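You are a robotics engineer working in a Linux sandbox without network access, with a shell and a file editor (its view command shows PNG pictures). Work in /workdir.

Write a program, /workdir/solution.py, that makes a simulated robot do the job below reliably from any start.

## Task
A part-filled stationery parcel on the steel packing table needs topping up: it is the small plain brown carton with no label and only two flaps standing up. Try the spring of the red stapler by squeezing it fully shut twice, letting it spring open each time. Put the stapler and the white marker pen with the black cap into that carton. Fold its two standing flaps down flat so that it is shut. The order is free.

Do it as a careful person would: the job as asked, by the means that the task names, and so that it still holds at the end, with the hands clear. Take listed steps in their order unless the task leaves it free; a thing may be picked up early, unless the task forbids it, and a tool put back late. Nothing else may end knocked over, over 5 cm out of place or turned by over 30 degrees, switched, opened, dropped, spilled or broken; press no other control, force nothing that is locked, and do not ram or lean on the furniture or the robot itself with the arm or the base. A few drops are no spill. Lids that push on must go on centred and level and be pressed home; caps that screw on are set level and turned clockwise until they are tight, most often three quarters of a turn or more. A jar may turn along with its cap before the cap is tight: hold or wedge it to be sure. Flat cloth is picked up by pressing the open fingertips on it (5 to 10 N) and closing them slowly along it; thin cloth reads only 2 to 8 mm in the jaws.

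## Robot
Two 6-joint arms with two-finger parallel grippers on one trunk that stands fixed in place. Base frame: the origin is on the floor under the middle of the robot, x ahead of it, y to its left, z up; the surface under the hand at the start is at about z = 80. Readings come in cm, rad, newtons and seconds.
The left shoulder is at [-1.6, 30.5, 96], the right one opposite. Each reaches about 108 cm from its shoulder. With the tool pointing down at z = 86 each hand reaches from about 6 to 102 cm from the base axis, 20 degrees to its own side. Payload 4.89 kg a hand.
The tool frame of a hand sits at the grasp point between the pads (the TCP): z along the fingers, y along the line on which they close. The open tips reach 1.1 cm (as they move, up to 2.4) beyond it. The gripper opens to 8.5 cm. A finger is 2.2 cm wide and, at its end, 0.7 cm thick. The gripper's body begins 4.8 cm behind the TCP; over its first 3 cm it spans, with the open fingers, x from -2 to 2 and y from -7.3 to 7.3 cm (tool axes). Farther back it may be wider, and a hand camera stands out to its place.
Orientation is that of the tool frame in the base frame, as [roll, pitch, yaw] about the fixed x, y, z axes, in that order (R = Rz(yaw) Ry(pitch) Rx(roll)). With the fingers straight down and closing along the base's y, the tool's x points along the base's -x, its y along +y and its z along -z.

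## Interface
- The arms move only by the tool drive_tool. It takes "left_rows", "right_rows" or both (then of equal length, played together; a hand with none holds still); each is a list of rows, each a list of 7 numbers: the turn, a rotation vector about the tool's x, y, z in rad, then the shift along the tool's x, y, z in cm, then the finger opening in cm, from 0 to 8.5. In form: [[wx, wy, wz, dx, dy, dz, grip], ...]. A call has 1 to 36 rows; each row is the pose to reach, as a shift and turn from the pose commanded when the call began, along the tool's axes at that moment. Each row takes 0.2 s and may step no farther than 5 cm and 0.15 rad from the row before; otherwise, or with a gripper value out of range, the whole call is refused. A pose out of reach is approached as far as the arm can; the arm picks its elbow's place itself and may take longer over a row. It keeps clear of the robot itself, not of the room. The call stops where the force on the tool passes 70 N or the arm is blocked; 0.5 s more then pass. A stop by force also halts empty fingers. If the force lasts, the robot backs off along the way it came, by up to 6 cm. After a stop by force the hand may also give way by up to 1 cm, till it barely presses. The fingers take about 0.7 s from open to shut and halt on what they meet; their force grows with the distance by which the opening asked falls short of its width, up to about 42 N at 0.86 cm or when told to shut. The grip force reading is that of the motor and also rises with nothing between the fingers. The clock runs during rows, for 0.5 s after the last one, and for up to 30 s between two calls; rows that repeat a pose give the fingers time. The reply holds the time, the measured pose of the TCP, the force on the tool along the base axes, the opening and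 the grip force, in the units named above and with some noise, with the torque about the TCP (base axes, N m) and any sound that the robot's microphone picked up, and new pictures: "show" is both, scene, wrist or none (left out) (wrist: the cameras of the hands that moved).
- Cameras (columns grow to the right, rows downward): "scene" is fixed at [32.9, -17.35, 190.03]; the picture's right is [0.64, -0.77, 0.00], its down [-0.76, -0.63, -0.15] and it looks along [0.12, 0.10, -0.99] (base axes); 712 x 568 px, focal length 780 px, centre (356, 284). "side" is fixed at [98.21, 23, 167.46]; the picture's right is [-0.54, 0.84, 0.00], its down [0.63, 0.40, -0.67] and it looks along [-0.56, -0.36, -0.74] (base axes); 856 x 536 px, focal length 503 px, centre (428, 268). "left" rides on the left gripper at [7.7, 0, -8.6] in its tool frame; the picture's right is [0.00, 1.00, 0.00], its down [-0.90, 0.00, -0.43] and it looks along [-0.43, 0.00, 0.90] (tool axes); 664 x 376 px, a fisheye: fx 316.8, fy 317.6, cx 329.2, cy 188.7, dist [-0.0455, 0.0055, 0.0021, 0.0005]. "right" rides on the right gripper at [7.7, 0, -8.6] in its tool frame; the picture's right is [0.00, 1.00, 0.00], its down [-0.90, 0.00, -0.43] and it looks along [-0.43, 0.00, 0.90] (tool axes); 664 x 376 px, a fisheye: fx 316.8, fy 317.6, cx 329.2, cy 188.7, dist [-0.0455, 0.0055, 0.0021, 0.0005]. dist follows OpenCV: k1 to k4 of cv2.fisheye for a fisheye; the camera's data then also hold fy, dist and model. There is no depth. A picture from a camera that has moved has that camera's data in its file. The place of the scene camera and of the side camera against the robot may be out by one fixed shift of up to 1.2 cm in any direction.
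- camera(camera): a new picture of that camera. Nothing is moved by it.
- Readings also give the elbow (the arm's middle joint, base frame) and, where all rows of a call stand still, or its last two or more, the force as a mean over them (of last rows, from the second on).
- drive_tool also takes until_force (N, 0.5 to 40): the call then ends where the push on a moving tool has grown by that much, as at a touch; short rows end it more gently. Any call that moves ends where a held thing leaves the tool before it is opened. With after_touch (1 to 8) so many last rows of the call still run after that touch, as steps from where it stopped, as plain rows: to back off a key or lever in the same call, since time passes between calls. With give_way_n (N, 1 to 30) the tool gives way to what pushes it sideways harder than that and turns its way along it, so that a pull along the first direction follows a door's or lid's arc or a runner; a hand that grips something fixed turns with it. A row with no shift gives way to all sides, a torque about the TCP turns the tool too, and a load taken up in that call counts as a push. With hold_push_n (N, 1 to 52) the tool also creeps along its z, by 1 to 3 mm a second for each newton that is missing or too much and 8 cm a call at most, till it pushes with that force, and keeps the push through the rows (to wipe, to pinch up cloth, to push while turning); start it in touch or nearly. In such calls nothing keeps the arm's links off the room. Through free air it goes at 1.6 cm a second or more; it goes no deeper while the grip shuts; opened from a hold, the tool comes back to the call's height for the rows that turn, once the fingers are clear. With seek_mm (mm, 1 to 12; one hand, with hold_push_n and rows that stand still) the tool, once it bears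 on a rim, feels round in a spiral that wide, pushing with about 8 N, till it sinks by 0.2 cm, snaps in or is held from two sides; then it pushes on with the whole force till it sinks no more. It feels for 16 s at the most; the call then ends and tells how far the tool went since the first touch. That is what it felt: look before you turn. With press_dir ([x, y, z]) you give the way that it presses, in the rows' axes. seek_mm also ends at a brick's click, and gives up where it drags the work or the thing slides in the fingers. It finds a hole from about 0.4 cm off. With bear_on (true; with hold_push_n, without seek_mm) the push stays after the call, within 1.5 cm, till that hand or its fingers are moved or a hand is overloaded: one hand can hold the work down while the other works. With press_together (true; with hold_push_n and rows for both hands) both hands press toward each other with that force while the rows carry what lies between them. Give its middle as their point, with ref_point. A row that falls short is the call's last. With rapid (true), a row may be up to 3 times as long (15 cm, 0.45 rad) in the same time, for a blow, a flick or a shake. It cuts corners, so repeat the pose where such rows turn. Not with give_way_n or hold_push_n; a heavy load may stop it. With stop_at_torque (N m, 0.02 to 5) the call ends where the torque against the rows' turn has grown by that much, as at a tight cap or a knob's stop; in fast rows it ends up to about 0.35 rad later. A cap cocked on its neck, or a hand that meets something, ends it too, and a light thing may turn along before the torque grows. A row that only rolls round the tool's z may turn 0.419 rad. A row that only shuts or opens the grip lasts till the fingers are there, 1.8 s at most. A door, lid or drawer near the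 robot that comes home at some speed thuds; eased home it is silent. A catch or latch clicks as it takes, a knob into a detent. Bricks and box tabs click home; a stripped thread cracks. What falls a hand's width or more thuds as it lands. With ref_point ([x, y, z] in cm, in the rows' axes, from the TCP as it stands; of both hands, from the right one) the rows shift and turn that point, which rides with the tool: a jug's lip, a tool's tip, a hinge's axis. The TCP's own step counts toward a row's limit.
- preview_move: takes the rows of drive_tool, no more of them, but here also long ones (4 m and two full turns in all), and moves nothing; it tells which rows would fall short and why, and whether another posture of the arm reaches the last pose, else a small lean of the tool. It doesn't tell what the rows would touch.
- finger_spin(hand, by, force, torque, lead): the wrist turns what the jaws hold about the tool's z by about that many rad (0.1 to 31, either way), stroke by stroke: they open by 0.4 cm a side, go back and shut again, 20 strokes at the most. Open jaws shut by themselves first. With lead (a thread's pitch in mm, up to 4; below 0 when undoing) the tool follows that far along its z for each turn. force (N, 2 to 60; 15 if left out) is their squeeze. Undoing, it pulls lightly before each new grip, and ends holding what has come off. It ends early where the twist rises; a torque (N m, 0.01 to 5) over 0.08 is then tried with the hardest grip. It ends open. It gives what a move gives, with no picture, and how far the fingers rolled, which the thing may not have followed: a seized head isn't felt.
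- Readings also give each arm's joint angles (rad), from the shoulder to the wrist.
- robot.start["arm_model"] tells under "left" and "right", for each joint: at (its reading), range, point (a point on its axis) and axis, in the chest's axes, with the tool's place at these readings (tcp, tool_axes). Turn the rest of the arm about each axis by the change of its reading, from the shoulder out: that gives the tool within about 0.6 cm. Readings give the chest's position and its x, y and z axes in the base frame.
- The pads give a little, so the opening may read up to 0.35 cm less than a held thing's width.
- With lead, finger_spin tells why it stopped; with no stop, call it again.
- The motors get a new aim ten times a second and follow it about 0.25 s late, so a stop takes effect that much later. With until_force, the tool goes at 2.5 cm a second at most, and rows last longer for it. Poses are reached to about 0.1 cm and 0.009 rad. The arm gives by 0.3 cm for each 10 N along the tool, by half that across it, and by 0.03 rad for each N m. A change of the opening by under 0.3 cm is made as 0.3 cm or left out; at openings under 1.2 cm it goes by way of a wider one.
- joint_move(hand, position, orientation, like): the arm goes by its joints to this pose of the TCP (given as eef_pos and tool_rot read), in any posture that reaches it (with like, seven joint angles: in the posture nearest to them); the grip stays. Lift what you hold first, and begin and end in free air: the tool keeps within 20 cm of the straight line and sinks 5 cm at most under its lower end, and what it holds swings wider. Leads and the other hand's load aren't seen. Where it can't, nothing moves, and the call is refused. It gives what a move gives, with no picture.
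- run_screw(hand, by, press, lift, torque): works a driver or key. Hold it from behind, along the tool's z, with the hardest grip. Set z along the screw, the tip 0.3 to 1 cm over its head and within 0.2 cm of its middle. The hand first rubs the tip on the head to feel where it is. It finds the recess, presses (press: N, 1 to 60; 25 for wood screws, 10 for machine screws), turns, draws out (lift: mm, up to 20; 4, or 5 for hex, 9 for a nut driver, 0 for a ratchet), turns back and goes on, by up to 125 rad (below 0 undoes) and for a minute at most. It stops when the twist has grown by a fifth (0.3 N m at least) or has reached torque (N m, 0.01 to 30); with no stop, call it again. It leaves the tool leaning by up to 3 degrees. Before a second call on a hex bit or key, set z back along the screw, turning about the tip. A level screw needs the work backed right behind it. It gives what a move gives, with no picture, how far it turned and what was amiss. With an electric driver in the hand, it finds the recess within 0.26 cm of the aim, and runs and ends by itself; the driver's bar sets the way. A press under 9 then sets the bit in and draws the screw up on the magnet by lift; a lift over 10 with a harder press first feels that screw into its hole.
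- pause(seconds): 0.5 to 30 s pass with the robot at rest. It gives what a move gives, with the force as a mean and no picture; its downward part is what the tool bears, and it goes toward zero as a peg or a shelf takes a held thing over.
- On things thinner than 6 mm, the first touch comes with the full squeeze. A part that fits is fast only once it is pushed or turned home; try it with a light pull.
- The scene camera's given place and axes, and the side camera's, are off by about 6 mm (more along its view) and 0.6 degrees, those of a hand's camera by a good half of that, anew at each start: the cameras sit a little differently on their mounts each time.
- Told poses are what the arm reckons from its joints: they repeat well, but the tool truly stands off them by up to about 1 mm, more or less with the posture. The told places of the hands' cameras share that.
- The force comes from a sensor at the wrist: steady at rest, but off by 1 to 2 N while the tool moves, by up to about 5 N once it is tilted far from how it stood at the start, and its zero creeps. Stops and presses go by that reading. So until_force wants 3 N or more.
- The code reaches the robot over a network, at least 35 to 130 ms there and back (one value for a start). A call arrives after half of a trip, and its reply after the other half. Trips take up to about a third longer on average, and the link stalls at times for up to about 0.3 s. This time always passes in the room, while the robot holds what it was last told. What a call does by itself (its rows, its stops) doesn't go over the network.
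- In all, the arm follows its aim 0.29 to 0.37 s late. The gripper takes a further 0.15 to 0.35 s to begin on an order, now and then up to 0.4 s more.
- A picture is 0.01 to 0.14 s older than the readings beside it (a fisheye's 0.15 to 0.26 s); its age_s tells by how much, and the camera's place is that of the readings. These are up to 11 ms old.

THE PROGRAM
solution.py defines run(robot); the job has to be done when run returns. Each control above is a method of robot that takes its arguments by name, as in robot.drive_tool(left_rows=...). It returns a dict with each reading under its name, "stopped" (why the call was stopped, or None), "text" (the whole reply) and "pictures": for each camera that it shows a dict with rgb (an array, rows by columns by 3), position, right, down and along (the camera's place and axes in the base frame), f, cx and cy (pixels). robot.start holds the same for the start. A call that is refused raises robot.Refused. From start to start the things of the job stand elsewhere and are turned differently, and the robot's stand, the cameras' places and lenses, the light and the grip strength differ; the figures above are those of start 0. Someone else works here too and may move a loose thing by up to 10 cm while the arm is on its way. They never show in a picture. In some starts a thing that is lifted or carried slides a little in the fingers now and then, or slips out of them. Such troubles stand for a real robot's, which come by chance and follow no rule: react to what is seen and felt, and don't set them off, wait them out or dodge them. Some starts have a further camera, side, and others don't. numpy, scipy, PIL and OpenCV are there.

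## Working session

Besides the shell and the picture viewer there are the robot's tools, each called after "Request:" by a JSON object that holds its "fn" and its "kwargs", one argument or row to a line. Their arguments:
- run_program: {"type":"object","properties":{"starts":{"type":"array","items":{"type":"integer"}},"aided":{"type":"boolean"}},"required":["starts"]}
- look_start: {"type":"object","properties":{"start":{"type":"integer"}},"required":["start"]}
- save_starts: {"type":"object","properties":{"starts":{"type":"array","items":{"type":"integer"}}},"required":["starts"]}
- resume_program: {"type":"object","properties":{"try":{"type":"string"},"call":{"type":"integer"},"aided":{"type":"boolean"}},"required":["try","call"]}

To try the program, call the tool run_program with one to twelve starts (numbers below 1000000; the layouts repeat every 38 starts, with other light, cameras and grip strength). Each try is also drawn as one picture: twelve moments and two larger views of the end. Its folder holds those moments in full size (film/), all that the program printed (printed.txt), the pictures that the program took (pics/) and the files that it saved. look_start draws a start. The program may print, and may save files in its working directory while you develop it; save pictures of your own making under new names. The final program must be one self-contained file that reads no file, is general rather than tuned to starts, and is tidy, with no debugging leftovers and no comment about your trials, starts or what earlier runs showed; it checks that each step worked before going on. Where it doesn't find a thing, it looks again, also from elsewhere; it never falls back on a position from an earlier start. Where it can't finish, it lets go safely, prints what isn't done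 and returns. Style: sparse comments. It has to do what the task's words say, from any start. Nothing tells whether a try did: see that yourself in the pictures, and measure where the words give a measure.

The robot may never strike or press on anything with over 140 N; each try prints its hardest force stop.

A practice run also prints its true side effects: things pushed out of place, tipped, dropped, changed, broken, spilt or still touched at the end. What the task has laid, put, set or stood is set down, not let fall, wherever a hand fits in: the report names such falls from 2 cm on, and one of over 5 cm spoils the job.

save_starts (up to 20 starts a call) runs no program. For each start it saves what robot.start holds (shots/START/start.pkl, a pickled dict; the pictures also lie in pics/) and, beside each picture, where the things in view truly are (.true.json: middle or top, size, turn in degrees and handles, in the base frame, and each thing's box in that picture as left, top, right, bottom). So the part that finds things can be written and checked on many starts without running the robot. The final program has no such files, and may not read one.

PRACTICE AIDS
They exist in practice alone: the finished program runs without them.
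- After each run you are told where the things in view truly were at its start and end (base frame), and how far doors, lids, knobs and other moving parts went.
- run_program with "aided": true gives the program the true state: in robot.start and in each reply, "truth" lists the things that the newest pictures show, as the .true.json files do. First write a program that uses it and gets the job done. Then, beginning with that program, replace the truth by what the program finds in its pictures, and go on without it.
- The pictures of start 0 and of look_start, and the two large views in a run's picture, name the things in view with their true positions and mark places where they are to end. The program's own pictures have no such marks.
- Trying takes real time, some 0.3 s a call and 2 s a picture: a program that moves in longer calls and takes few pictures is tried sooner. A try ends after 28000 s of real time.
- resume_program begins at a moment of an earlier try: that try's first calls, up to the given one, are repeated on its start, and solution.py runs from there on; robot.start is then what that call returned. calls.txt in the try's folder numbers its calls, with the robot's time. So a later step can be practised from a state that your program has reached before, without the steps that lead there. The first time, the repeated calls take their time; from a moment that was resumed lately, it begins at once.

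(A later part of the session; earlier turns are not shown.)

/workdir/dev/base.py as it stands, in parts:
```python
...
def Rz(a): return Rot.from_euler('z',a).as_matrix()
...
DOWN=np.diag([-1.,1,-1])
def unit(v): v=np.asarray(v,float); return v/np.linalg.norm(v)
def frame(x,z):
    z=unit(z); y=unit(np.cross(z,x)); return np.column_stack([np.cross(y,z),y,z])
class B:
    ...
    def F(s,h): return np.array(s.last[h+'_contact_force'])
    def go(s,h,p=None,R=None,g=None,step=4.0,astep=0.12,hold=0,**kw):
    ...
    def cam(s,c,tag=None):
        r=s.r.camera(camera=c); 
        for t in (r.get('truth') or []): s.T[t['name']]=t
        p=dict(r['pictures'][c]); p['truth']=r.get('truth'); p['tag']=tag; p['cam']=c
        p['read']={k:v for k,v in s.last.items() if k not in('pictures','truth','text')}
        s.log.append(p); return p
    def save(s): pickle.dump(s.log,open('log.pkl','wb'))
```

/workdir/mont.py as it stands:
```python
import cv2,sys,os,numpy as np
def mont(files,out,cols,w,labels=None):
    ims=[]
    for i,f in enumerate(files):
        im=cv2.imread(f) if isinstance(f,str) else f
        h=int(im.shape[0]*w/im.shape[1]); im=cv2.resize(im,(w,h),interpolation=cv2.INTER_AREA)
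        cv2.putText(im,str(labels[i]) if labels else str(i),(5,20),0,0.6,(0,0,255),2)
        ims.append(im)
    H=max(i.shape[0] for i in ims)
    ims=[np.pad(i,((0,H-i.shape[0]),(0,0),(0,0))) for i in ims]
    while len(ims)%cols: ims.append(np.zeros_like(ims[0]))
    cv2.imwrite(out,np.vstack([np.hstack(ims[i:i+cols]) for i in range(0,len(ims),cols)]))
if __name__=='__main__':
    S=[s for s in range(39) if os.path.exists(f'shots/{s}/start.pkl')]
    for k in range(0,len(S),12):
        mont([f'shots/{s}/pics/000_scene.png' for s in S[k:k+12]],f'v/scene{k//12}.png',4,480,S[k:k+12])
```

View /workdir/runs/003_start0/film.png

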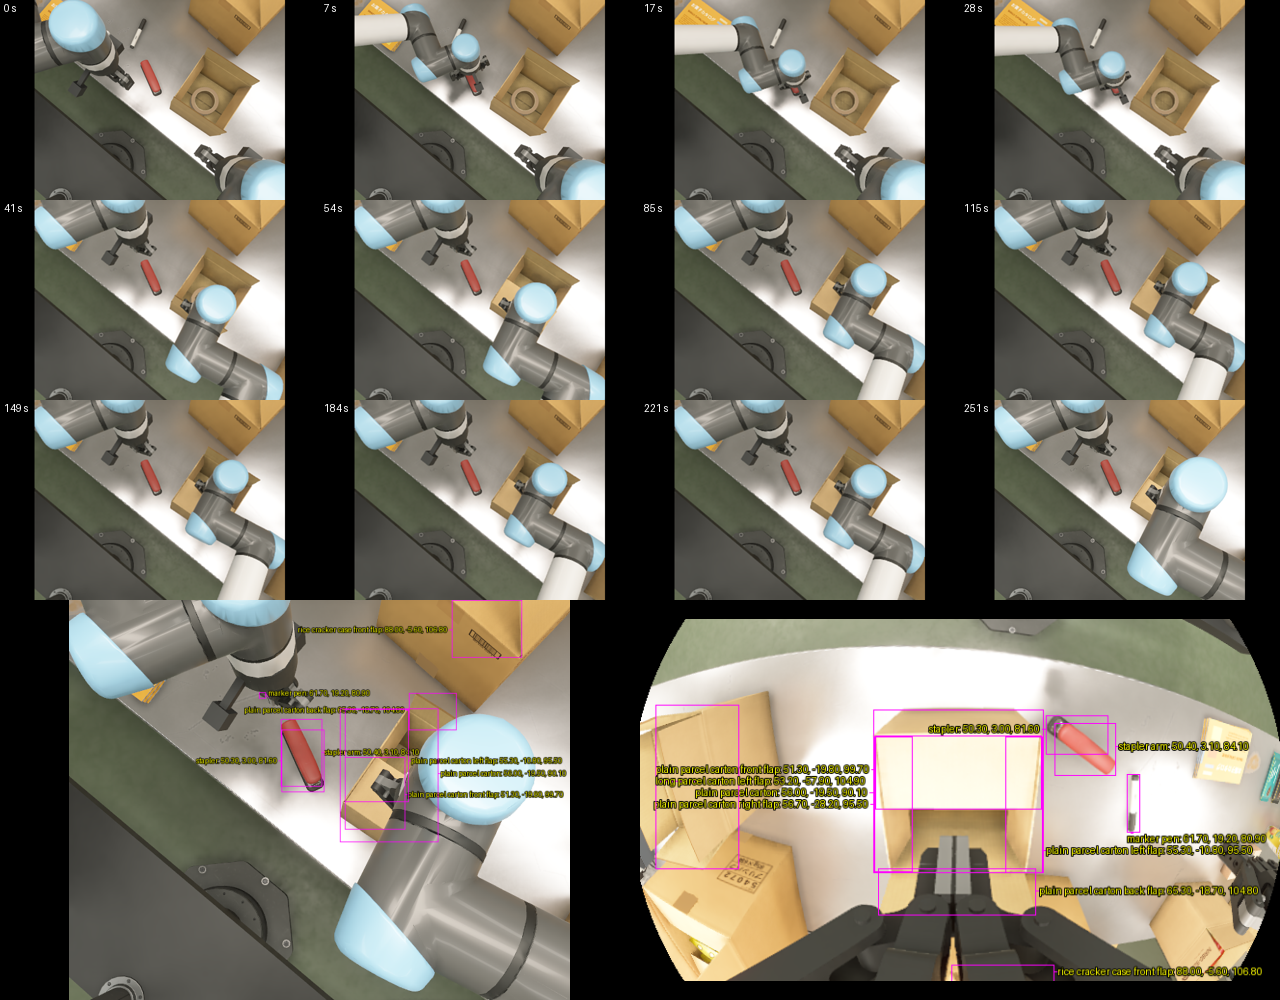

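```bash
cd /workdir; python3 -c "
from mont import mont
import cv2
d='runs/003_start0/pics/'
mont([d+f for f in ['003_left.png','006_left.png','008_left.png','012_left.png']],'v/a.png',2,900)
a=cv2.imread(d+'009_side.png')[130:440,330:720];b=cv2.imread(d+'029_side.png')[130:440,330:720]
cv2.imwrite('v/b.png',cv2.resize(cv2.hconcat([a,b]),None,fx=2.4,fy=2.4,interpolation=cv2.INTER_CUBIC))
"; head -30 runs/003_start0/calls.txt | cut -c1-200
```

```text
1 0.1 s camera
2 3.2 s drive_tool
3 3.3 s camera
4 5.0 s drive_tool
5 5.1 s camera
6 6.6 s drive_tool
7 6.7 s camera
8 6.8 s camera
9 6.8 s camera
10 8.8 s drive_tool
11 8.8 s camera
12 11.9 s drive_tool
13 13.2 s drive_tool
14 13.2 s camera
15 14.6 s drive_tool
16 14.6 s camera
17 16.0 s drive_tool
18 16.0 s camera
19 17.4 s drive_tool
20 17.4 s camera
21 18.8 s drive_tool
22 18.8 s camera
23 20.1 s drive_tool
24 20.2 s camera
25 21.5 s drive_tool
26 21.6 s camera
27 22.9 s drive_tool
28 23.0 s camera
29 24.3 s drive_tool
30 24.4 s camera
```

View /workdir/v/a.png

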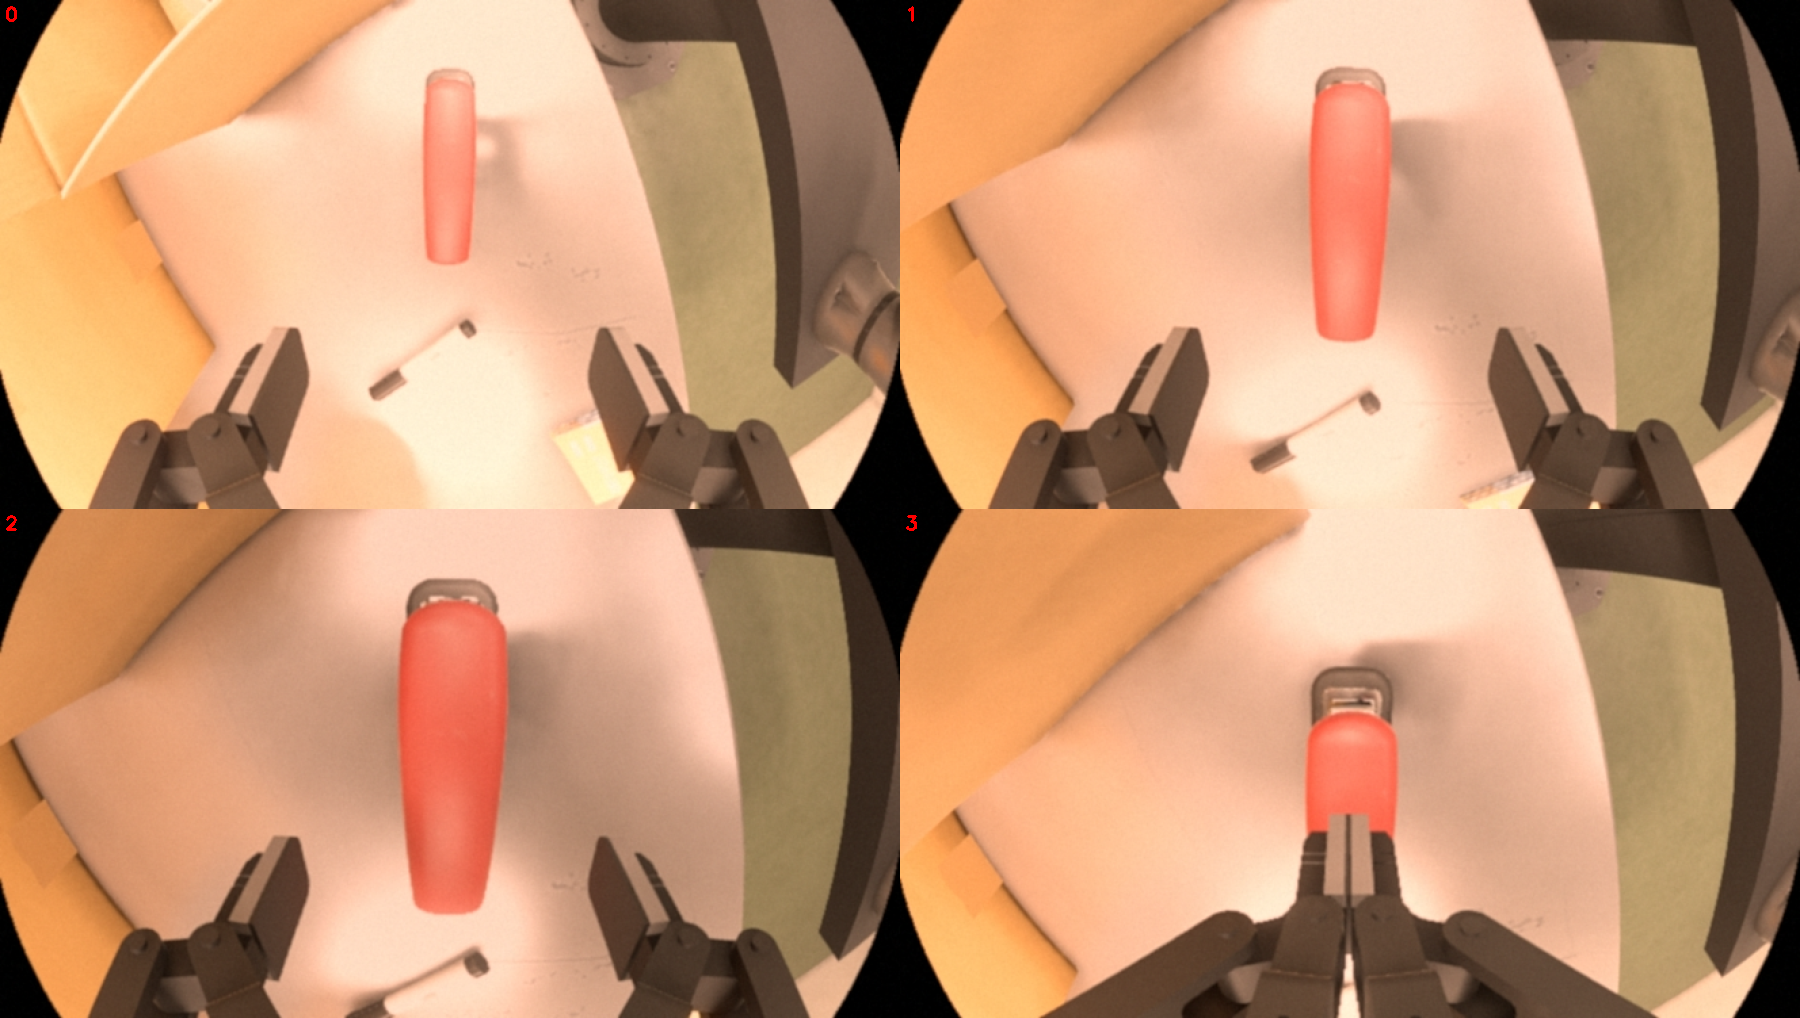

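View /workdir/v/b.png

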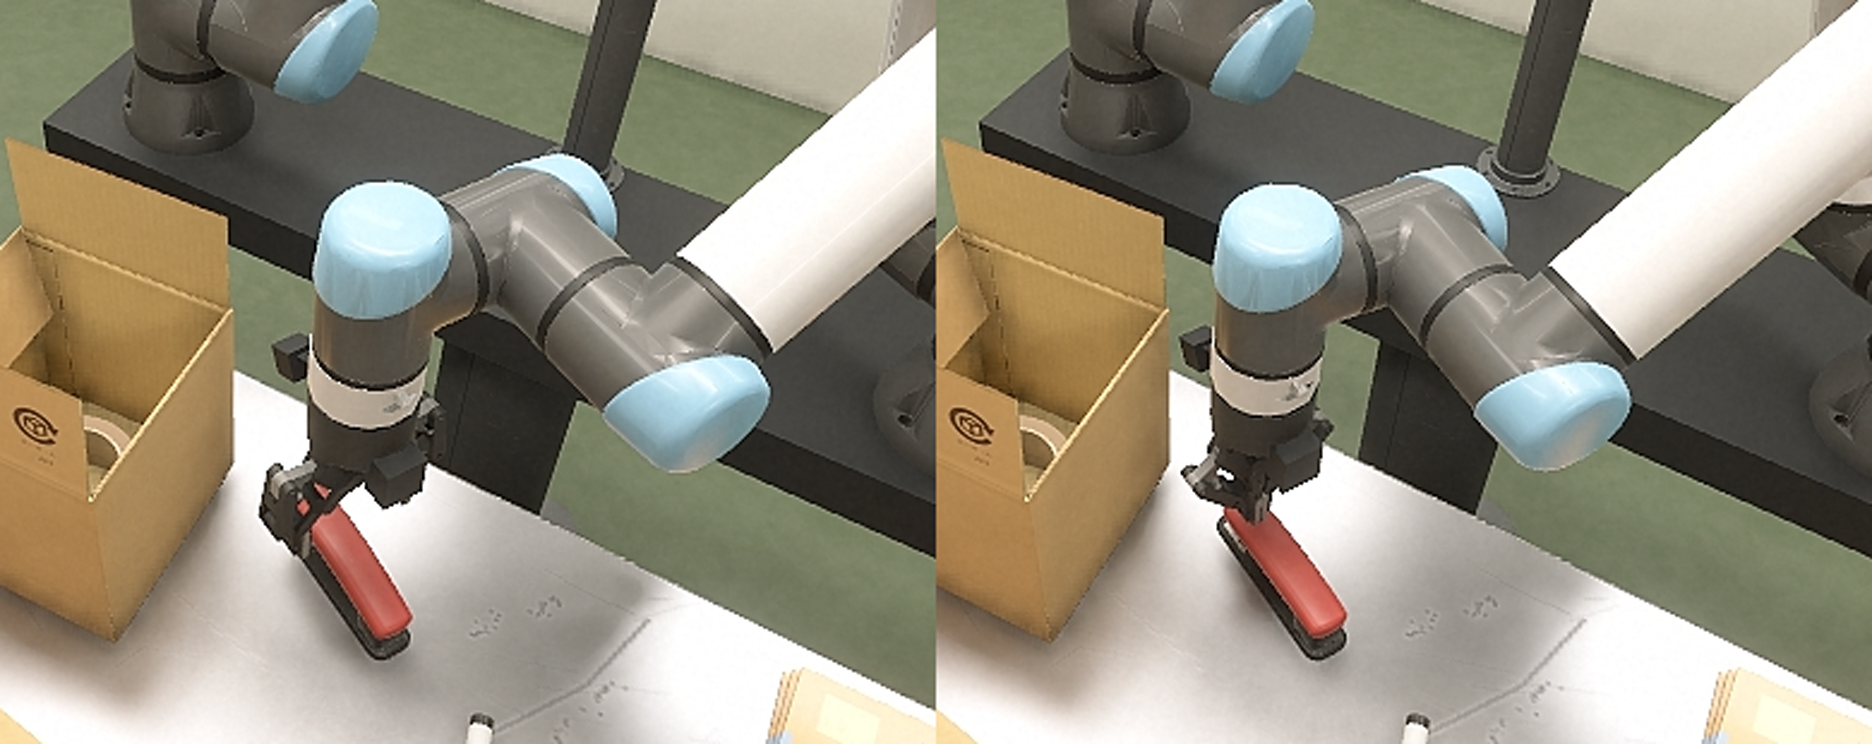

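```bash
cd /workdir; cat > dev/e2.py <<'E'
def run(robot):
    b=B(robot)
    a=b.T['stapler arm']; st=b.T['stapler']
    hp=np.array(a['handles'][0]); c=np.array(st['centre']); nose=unit((hp-c)*[1,1,0])
    P=np.array([45,12,118.])
    b.go('left',P,DOWN)
    # right camera looks along +y
    tilt=np.radians(75)
    Rr=frame([0,0,1.],[0,np.sin(tilt+0.45),-np.cos(tilt+0.45)]) 
    Rr=frame([0,0,-1.],[0,np.sin(tilt-0.1),-np.cos(tilt-0.1)])
    r=b.go('right',[45,-14,130],frame([0,-1,0],[0,0,-1]))
    r=b.go('right',[45,-14,133],Rr)
    print(b.last['right_joint angles'])
    for ang in (0,90,180):
        for g in (8.5,3.8,1.8,0):
            b.go('left',P,Rz(np.radians(ang))@DOWN,g=g,hold=5); b.cam('right','hand')
            if g==8.5: b.cam('side')
    b.go('left',P,DOWN,g=7)
    x=nose if nose[0]<0 else -nose
    R=frame(x,[0,0,-1])
    q=c-nose*3.5
    b.go('left',[q[0],q[1],95],R)
    b.go('left',[q[0],q[1],82.5],R,step=1.5,hold=2); b.cam('left');b.cam('side')
    r=b.go('left',[q[0],q[1],82.5],R,g=0,hold=5); print(r['text']); b.cam('side'); print(b.T['stapler'],b.T['stapler arm'])
    b.go('left',[q[0],q[1],95],R,hold=3); print(b.last['text']); b.cam('left')
    for ang in (0,45,90,180):
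        b.go('left',P+[0,-2,8],Rz(np.radians(ang))@DOWN,hold=3); b.cam('right','stapler'); print(b.T['stapler'],b.T['stapler arm'],b.F('left'))
    b.go('left',P+[0,-2,8],DOWN)
    b.go('left',[q[0],q[1],95],R)
    b.go('left',[q[0],q[1],82.5],R,step=1.5,hold=2)
    b.go('left',None,None,g=7,hold=3)
    b.go('left',[q[0],q[1],100],R)
    b.save()
E
cat dev/base.py dev/e2.py > solution.py
```

```text
(no output)
```

Request:
{"fn": "run_program", "kwargs": {
  "starts": [0],
  "aided": true
}}

```text
start 0: the program ran to its end; ended at 77 s after 52 calls; force stops 0; side effects: none; picture: runs/004_start0/film.png
truly, at the start (base frame, cm): stapler arm middle [50.3, 3.1, 84.1], turned to -0.0 degrees (shut 0.0, open 9.0); stapler middle [50.2, 3.0, 81.6], turned 63.0 degrees; plain parcel carton top [55.7, -19.5, 80.6], turned -86.0 degrees; marker pen middle [61.7, 19.2, 80.9], turned 16.0 degrees; plain parcel carton front flap middle [46.2, -20.2, 104.8], turned to 1.7 degrees (shut 90.0, open -10.0); plain parcel carton back flap middle [65.0, -18.8, 104.8], turned to 3.4 degrees (shut 90.0, open -10.0); plain parcel carton left flap middle [55.0, -11.0, 95.6], turned to 168.0 degrees (shut 90.0, open -10.0); plain parcel carton right flap middle [56.4, -28.0, 95.6], turned to 168.0 degrees (shut 90.0, open -10.0); long parcel carton left flap middle [53.2, -57.9, 104.9], turned to 1.4 degrees (shut 90.0, open -10.0)
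truly, at the end (base frame, cm): stapler arm middle [50.3, 3.0, 84.1], turned to -0.0 degrees (shut 0.0, open 9.0); stapler middle [50.2, 2.9, 81.6], turned 63.0 degrees; plain parcel carton top [55.7, -19.5, 80.6], turned -86.0 degrees; marker pen middle [61.7, 19.2, 80.9], turned 16.0 degrees; plain parcel carton front flap middle [46.2, -20.2, 104.8], turned to 1.7 degrees (shut 90.0, open -10.0); plain parcel carton back flap middle [65.0, -18.8, 104.8], turned to 3.4 degrees (shut 90.0, open -10.0); plain parcel carton left flap middle [55.0, -11.0, 95.6], turned to 168.0 degrees (shut 90.0, open -10.0); plain parcel carton middle [55.7, -19.5, 90.1], turned -86.0 degrees; brown tape roll middle [55.7, -19.5, 83.1], turned -90.0 degrees; plain parcel carton right flap middle [56.4, -28.0, 95.6], turned to 168.0 degrees (shut 90.0, open -10.0); rice cracker case front flap middle [88.0, -5.6, 106.8], turned to 97.2 degrees (shut 90.0, open -10.0)
truly, parts that move: stapler arm turns from 0 (shut) to 9 (open) degrees: -0 at the start, -0 to -0 on the way, -0 at the end; plain parcel carton front flap turns from 90 (shut) to -10 (open) degrees: 1.7 at the start, 1.7 to 1.7 on the way, 1.7 at the end; plain parcel carton back flap turns from 90 (shut) to -10 (open) degrees: 3.4 at the start, 3.4 to 3.4 on the way, 3.4 at the end; plain parcel carton left flap turns from 90 (shut) to -10 (open) degrees: 168 at the start, 168 to 168 on the way, 168 at the end; plain parcel carton right flap turns from 90 (shut) to -10 (open) degrees: 168 at the start, 168 to 168 on the way, 168 at the end; long parcel carton left flap turns from 90 (shut) to -10 (open) degrees: 1.4 at the start, 1.4 to 1.4 on the way, 1.4 at the end; rice cracker case front flap turns from 90 (shut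) to -10 (open) degrees: 97.2 at the start, 97.2 to 97.2 on the way, 97.2 at the end
.8, 3.2], 'yaw': 63.0, 'tilt': 0, 'foot_top_z': [80.0, 83.2]} {'name': 'stapler arm', 'centre': [50.3, 3.1, 84.1], 'handles': [[48.4, -0.6, 85.6]], 'moves': 'turns', 'axis': [0.89, -0.46, -0.01], 'pivot': [52.9, 8.2, 82.4], 'now': -0.0, 'shut_open': [0.0, 9.0]}
t: 49.6
left_eef_pos: [51.75, 6.14, 95.0]
left_tool_rot: [3.141, 0.003, -2.035]
left_contact_force: [0.5, 0.3, -2.5]
left_mean force: [0.01, 0.23, -2.24]
left_torque: [0.0, 0.05, -0.01]
left_finger_gap: 3.82
left_gripper_force: 41.9
left_joint angles: [0.435, 0.278, 0.0, 1.763, 2.039, 1.574, 1.541]
left_elbow: [16.22, 36.49, 136.89]
right_eef_pos: [45.02, -14.0, 133.02]
right_tool_rot: [3.122, 1.21, -1.588]
right_contact_force: [-0.3, -0.2, 0.4]
right_mean force: [-0.23, 0.01, 0.18]
right_torque: [-0.05, -0.05, -0.03]
right_finger_gap: 8.53
right_gripper_force: 0.0
right_joint angles: [-0.211, -0.23, 0.0, 1.567, 0.824, 0.419, -2.114]
right_elbow: [-3.41, -39.31, 137.41]
left joints allow a turn about the tool's z of: [4.538, -1.396]
chest position: [0.01, -0.01, 95.99]
chest axes: [[1.0, 0.0, 0.0], [0.0, 1.0, 0.0], [0.0, 0.0, 1.0]]
{'name': 'stapler', 'centre': [41.4, 10.0, 124.7], 'size': [15.0, 3.8, 3.2], 'yaw': 0.0, 'tilt': 1, 'foot_top_z': [123.0, 126.4]} {'name': 'stapler arm', 'centre': [41.5, 10.0, 127.2], 'handles': [[37.4, 10.0, 128.6]], 'moves': 'turns', 'axis': [0.0, -1.0, 0.02], 'pivot': [47.3, 10.0, 125.5], 'now': -0.0, 'shut_open': [0.0, 9.0]} [ 0.5 -0.5 -2.3]
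{'name': 'stapler', 'centre': [42.5, 7.5, 124.7], 'size': [15.0, 3.8, 3.2], 'yaw': 45.0, 'tilt': 1, 'foot_top_z': [123.0, 126.4]} {'name': 'stapler arm', 'centre': [42.6, 7.6, 127.2], 'handles': [[39.6, 4.7, 128.6]], 'moves': 'turns', 'axis': [0.7, -0.71, 0.01], 'pivot': [46.7, 11.6, 125.6], 'now': -0.0, 'shut_open': [0.0, 9.0]} [-0.1 -0.1 -2.8]
{'name': 'stapler', 'centre': [45.0, 6.4, 124.8], 'size': [15.0, 3.8, 3.2], 'yaw': 90.0, 'tilt': 1, 'foot_top_z': [123.0, 126.5]} {'name': 'stapler arm', 'centre': [45.0, 6.5, 127.3], 'handles': [[45.0, 2.4, 128.7]], 'moves': 'turns', 'axis': [1.0, -0.01, 0.01], 'pivot': [45.0, 12.3, 125.6], 'now': -0.0, 'shut_open': [0.0, 9.0]} [-0.2  0.2 -2.5]
{'name': 'stapler', 'centre': [48.1, 8.4, 124.7], 'size': [15.0, 3.8, 3.2], 'yaw': 152.0, 'tilt': 0, 'foot_top_z': [123.0, 126.3]} {'name': 'stapler arm', 'centre': [48.0, 8.5, 127.2], 'handles': [[51.7, 6.5, 128.7]], 'moves': 'turns', 'axis': [0.47, 0.88, 0.01], 'pivot': [42.9, 11.2, 125.5], 'now': -0.0, 'shut_open': [0.0, 9.0]} [ 0.1 -0.4 -2.4]
```

```bash
cd /workdir; cut -c1-200 runs/004_start0/printed.txt | head -12; cat > dev/cam.py <<'E'
import numpy as np, cv2
def project(c,P):
    d=np.asarray(P,float)-c['position']
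    x,y,z=d@c['right'],d@c['down'],d@c['along']
    if 'dist' in c:
        r=np.hypot(x,y)+1e-9; t=np.arctan2(r,z); k=c['dist']; t2=t*t
        s=t*(1+t2*(k[0]+t2*(k[1]+t2*(k[2]+t2*k[3]))))/r
        return np.stack([c['cx']+c['f']*x*s,c['cy']+c['fy']*y*s],-1)
    return np.stack([c['cx']+c['f']*x/z,c['cy']+c['f']*y/z],-1)
def ortho(c,o,u,v,ur,vr,s=20,grid=True):
    U,V=np.meshgrid(np.arange(ur[0],ur[1],1/s),np.arange(vr[0],vr[1],1/s))
    P=np.asarray(o)+U[...,None]*np.asarray(u)+V[...,None]*np.asarray(v)
    m=project(c,P).astype(np.float32)
    im=cv2.remap(np.ascontiguousarray(c['rgb'][...,::-1]),m[...,0],m[...,1],cv2.INTER_CUBIC)
    if grid:
        ov=im.copy()
        for a in range(int(np.ceil(ur[0])),int(ur[1])+1):
            x=int((a-ur[0])*s); cv2.line(ov,(x,0),(x,9999),(0,255,0) if a%5==0 else (255,255,0),1)
        for a in range(int(np.ceil(vr[0])),int(vr[1])+1):
            y=int((a-vr[0])*s); cv2.line(ov,(0,y),(9999,y),(0,255,0) if a%5==0 else (255,255,0),1)
        im=cv2.addWeighted(im,0.7,ov,0.3,0)
        for a in range(-100,100,5):
            cv2.putText(im,str(a),(int((a-ur[0])*s),12),0,0.45,(0,0,255),1); cv2.putText(im,str(a),(0,int((a-vr[0])*s)),0,0.45,(0,0,255),1)
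    return im
E
python3 - <<'E'
import pickle,sys; sys.path.insert(0,'dev')
from cam import *
from scipy.spatial.transform import Rotation as Rot
L=pickle.load(open('runs/004_start0/log.pkl','rb'))
H=[p for p in L if p['tag']=='hand']
ims=[]
for i in (0,2,4,5,6,7):
    p=H[i]; o=np.array(p['read']['left_eef_pos'])
    ims.append(ortho(p,o,[1,0,0],[0,0,-1],(-15,15),(-32,4),s=20))
cv2.imwrite('v/a.png',np.vstack([np.hstack(ims[:3]),np.hstack(ims[3:])]))
S=[p for p in L if p['tag']=='stapler']
p=S[0]; o=np.array([41.4,10+(-1.8),123.1])
a=ortho(p,o,[1,0,0],[0,0,-1],(-10,10),(-9,3),s=40)
b=cv2.resize(S[1]['rgb'][...,::-1],(800,480)); c=cv2.resize(S[2]['rgb'][...,::-1],(800,480));d=cv2.resize(S[0]['rgb'][...,::-1],(800,480))
cv2.imwrite('v/b.png',np.vstack([np.hstack([a,d]),np.hstack([b,c])]))
E
```

```text
[-0.211, -0.232, 0.0, 1.567, 0.827, 0.417, -2.114]
t: 47.4
left_eef_pos: [51.75, 6.13, 82.54]
left_tool_rot: [3.138, 0.001, -2.037]
left_contact_force: [0.0, -0.6, 0.2]
left_mean force: [0.11, -0.42, 0.14]
left_torque: [-0.03, -0.02, -0.01]
left_finger_gap: 3.82
left_gripper_force: 42.1
left_joint angles: [0.433, 0.454, 0.0, 1.89, 2.34, 1.574, 1.539]
left_elbow: [22.6, 33.51, 134.2]
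right_eef_pos: [45.02, -14.0, 133.03]
```

View /workdir/v/a.png

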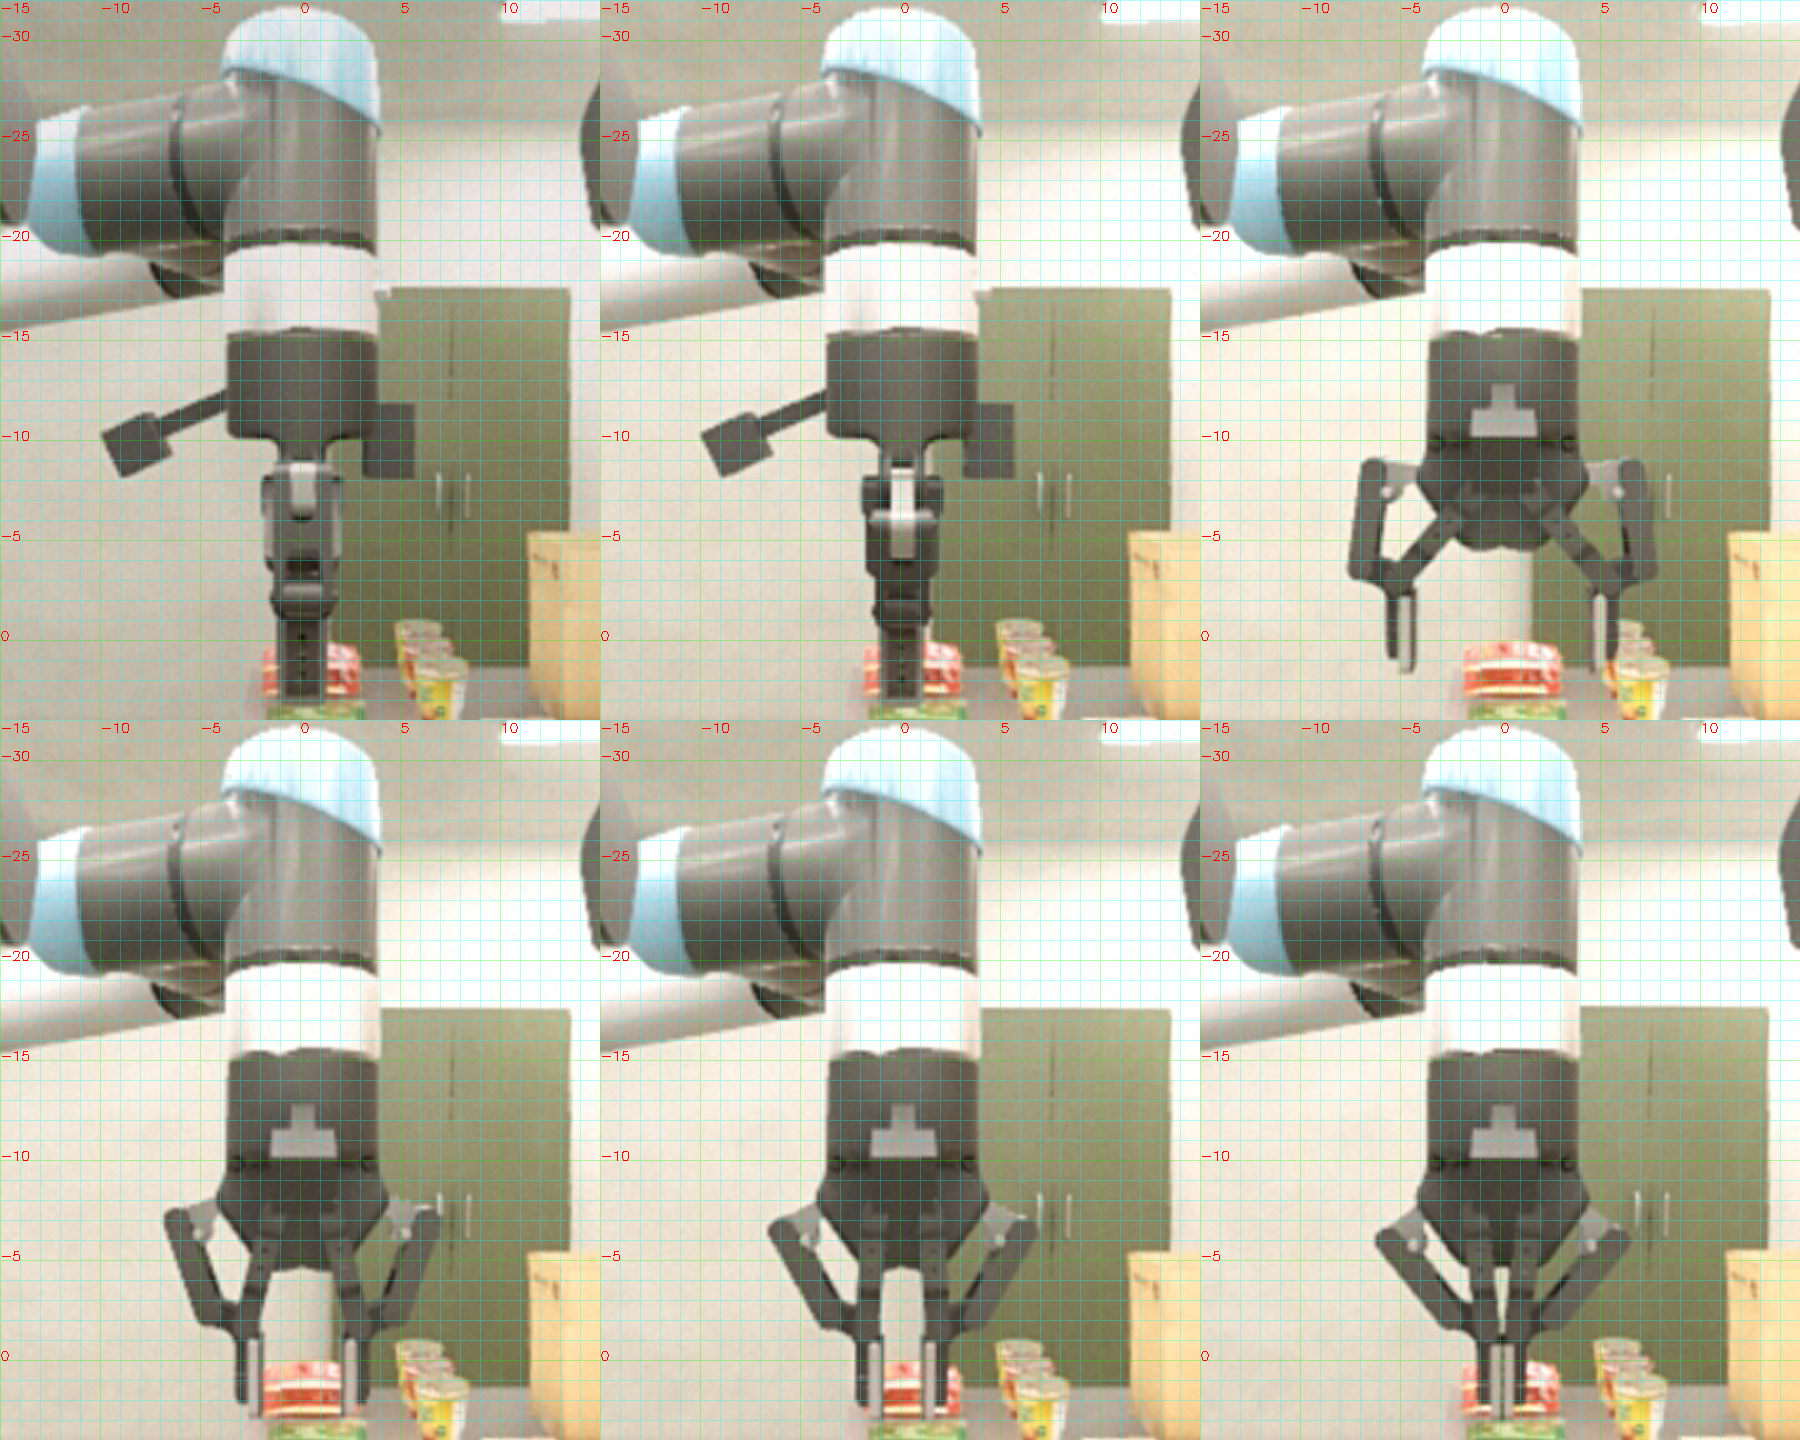

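View /workdir/v/b.png

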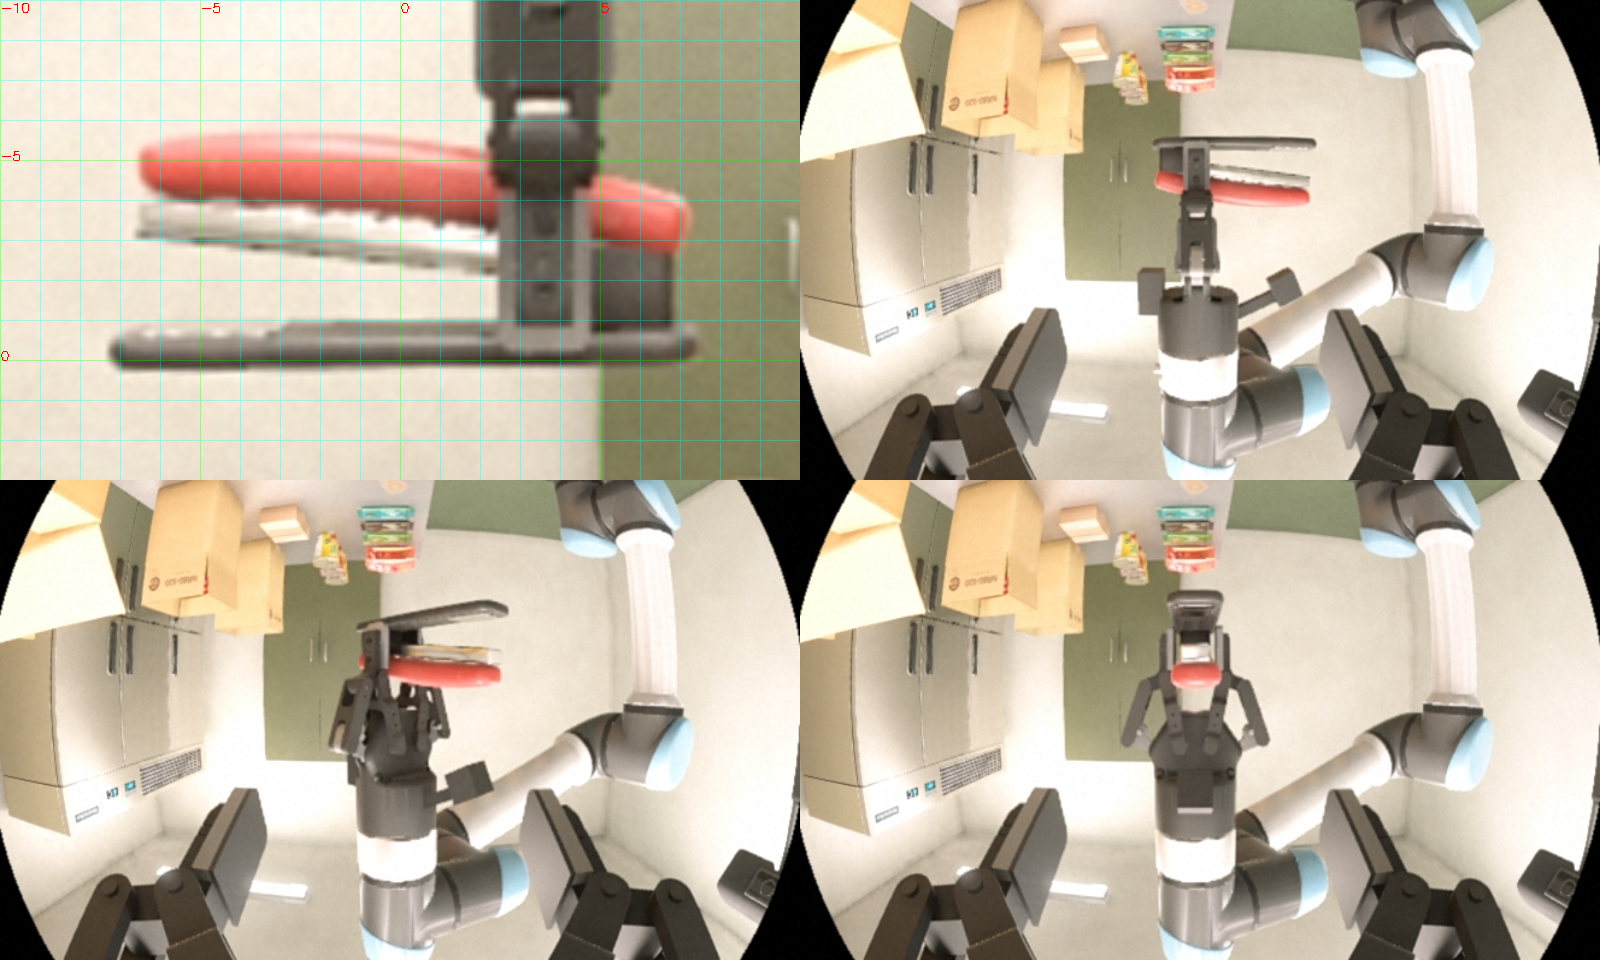

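```bash
cd /workdir; python3 -c "
from mont import mont
S=[1,4,8,11,13,16,19,21,23,26,30,37]
mont([f'shots/{s}/pics/000_side.png' for s in S],'v/a.png',3,640,S)
S=[1,4,8,11,13,16,19,21,23,26,30,37]
mont([f'shots/{s}/pics/000_left.png' for s in S],'v/b.png',3,664,S)
"
```

```text
(no output)
```

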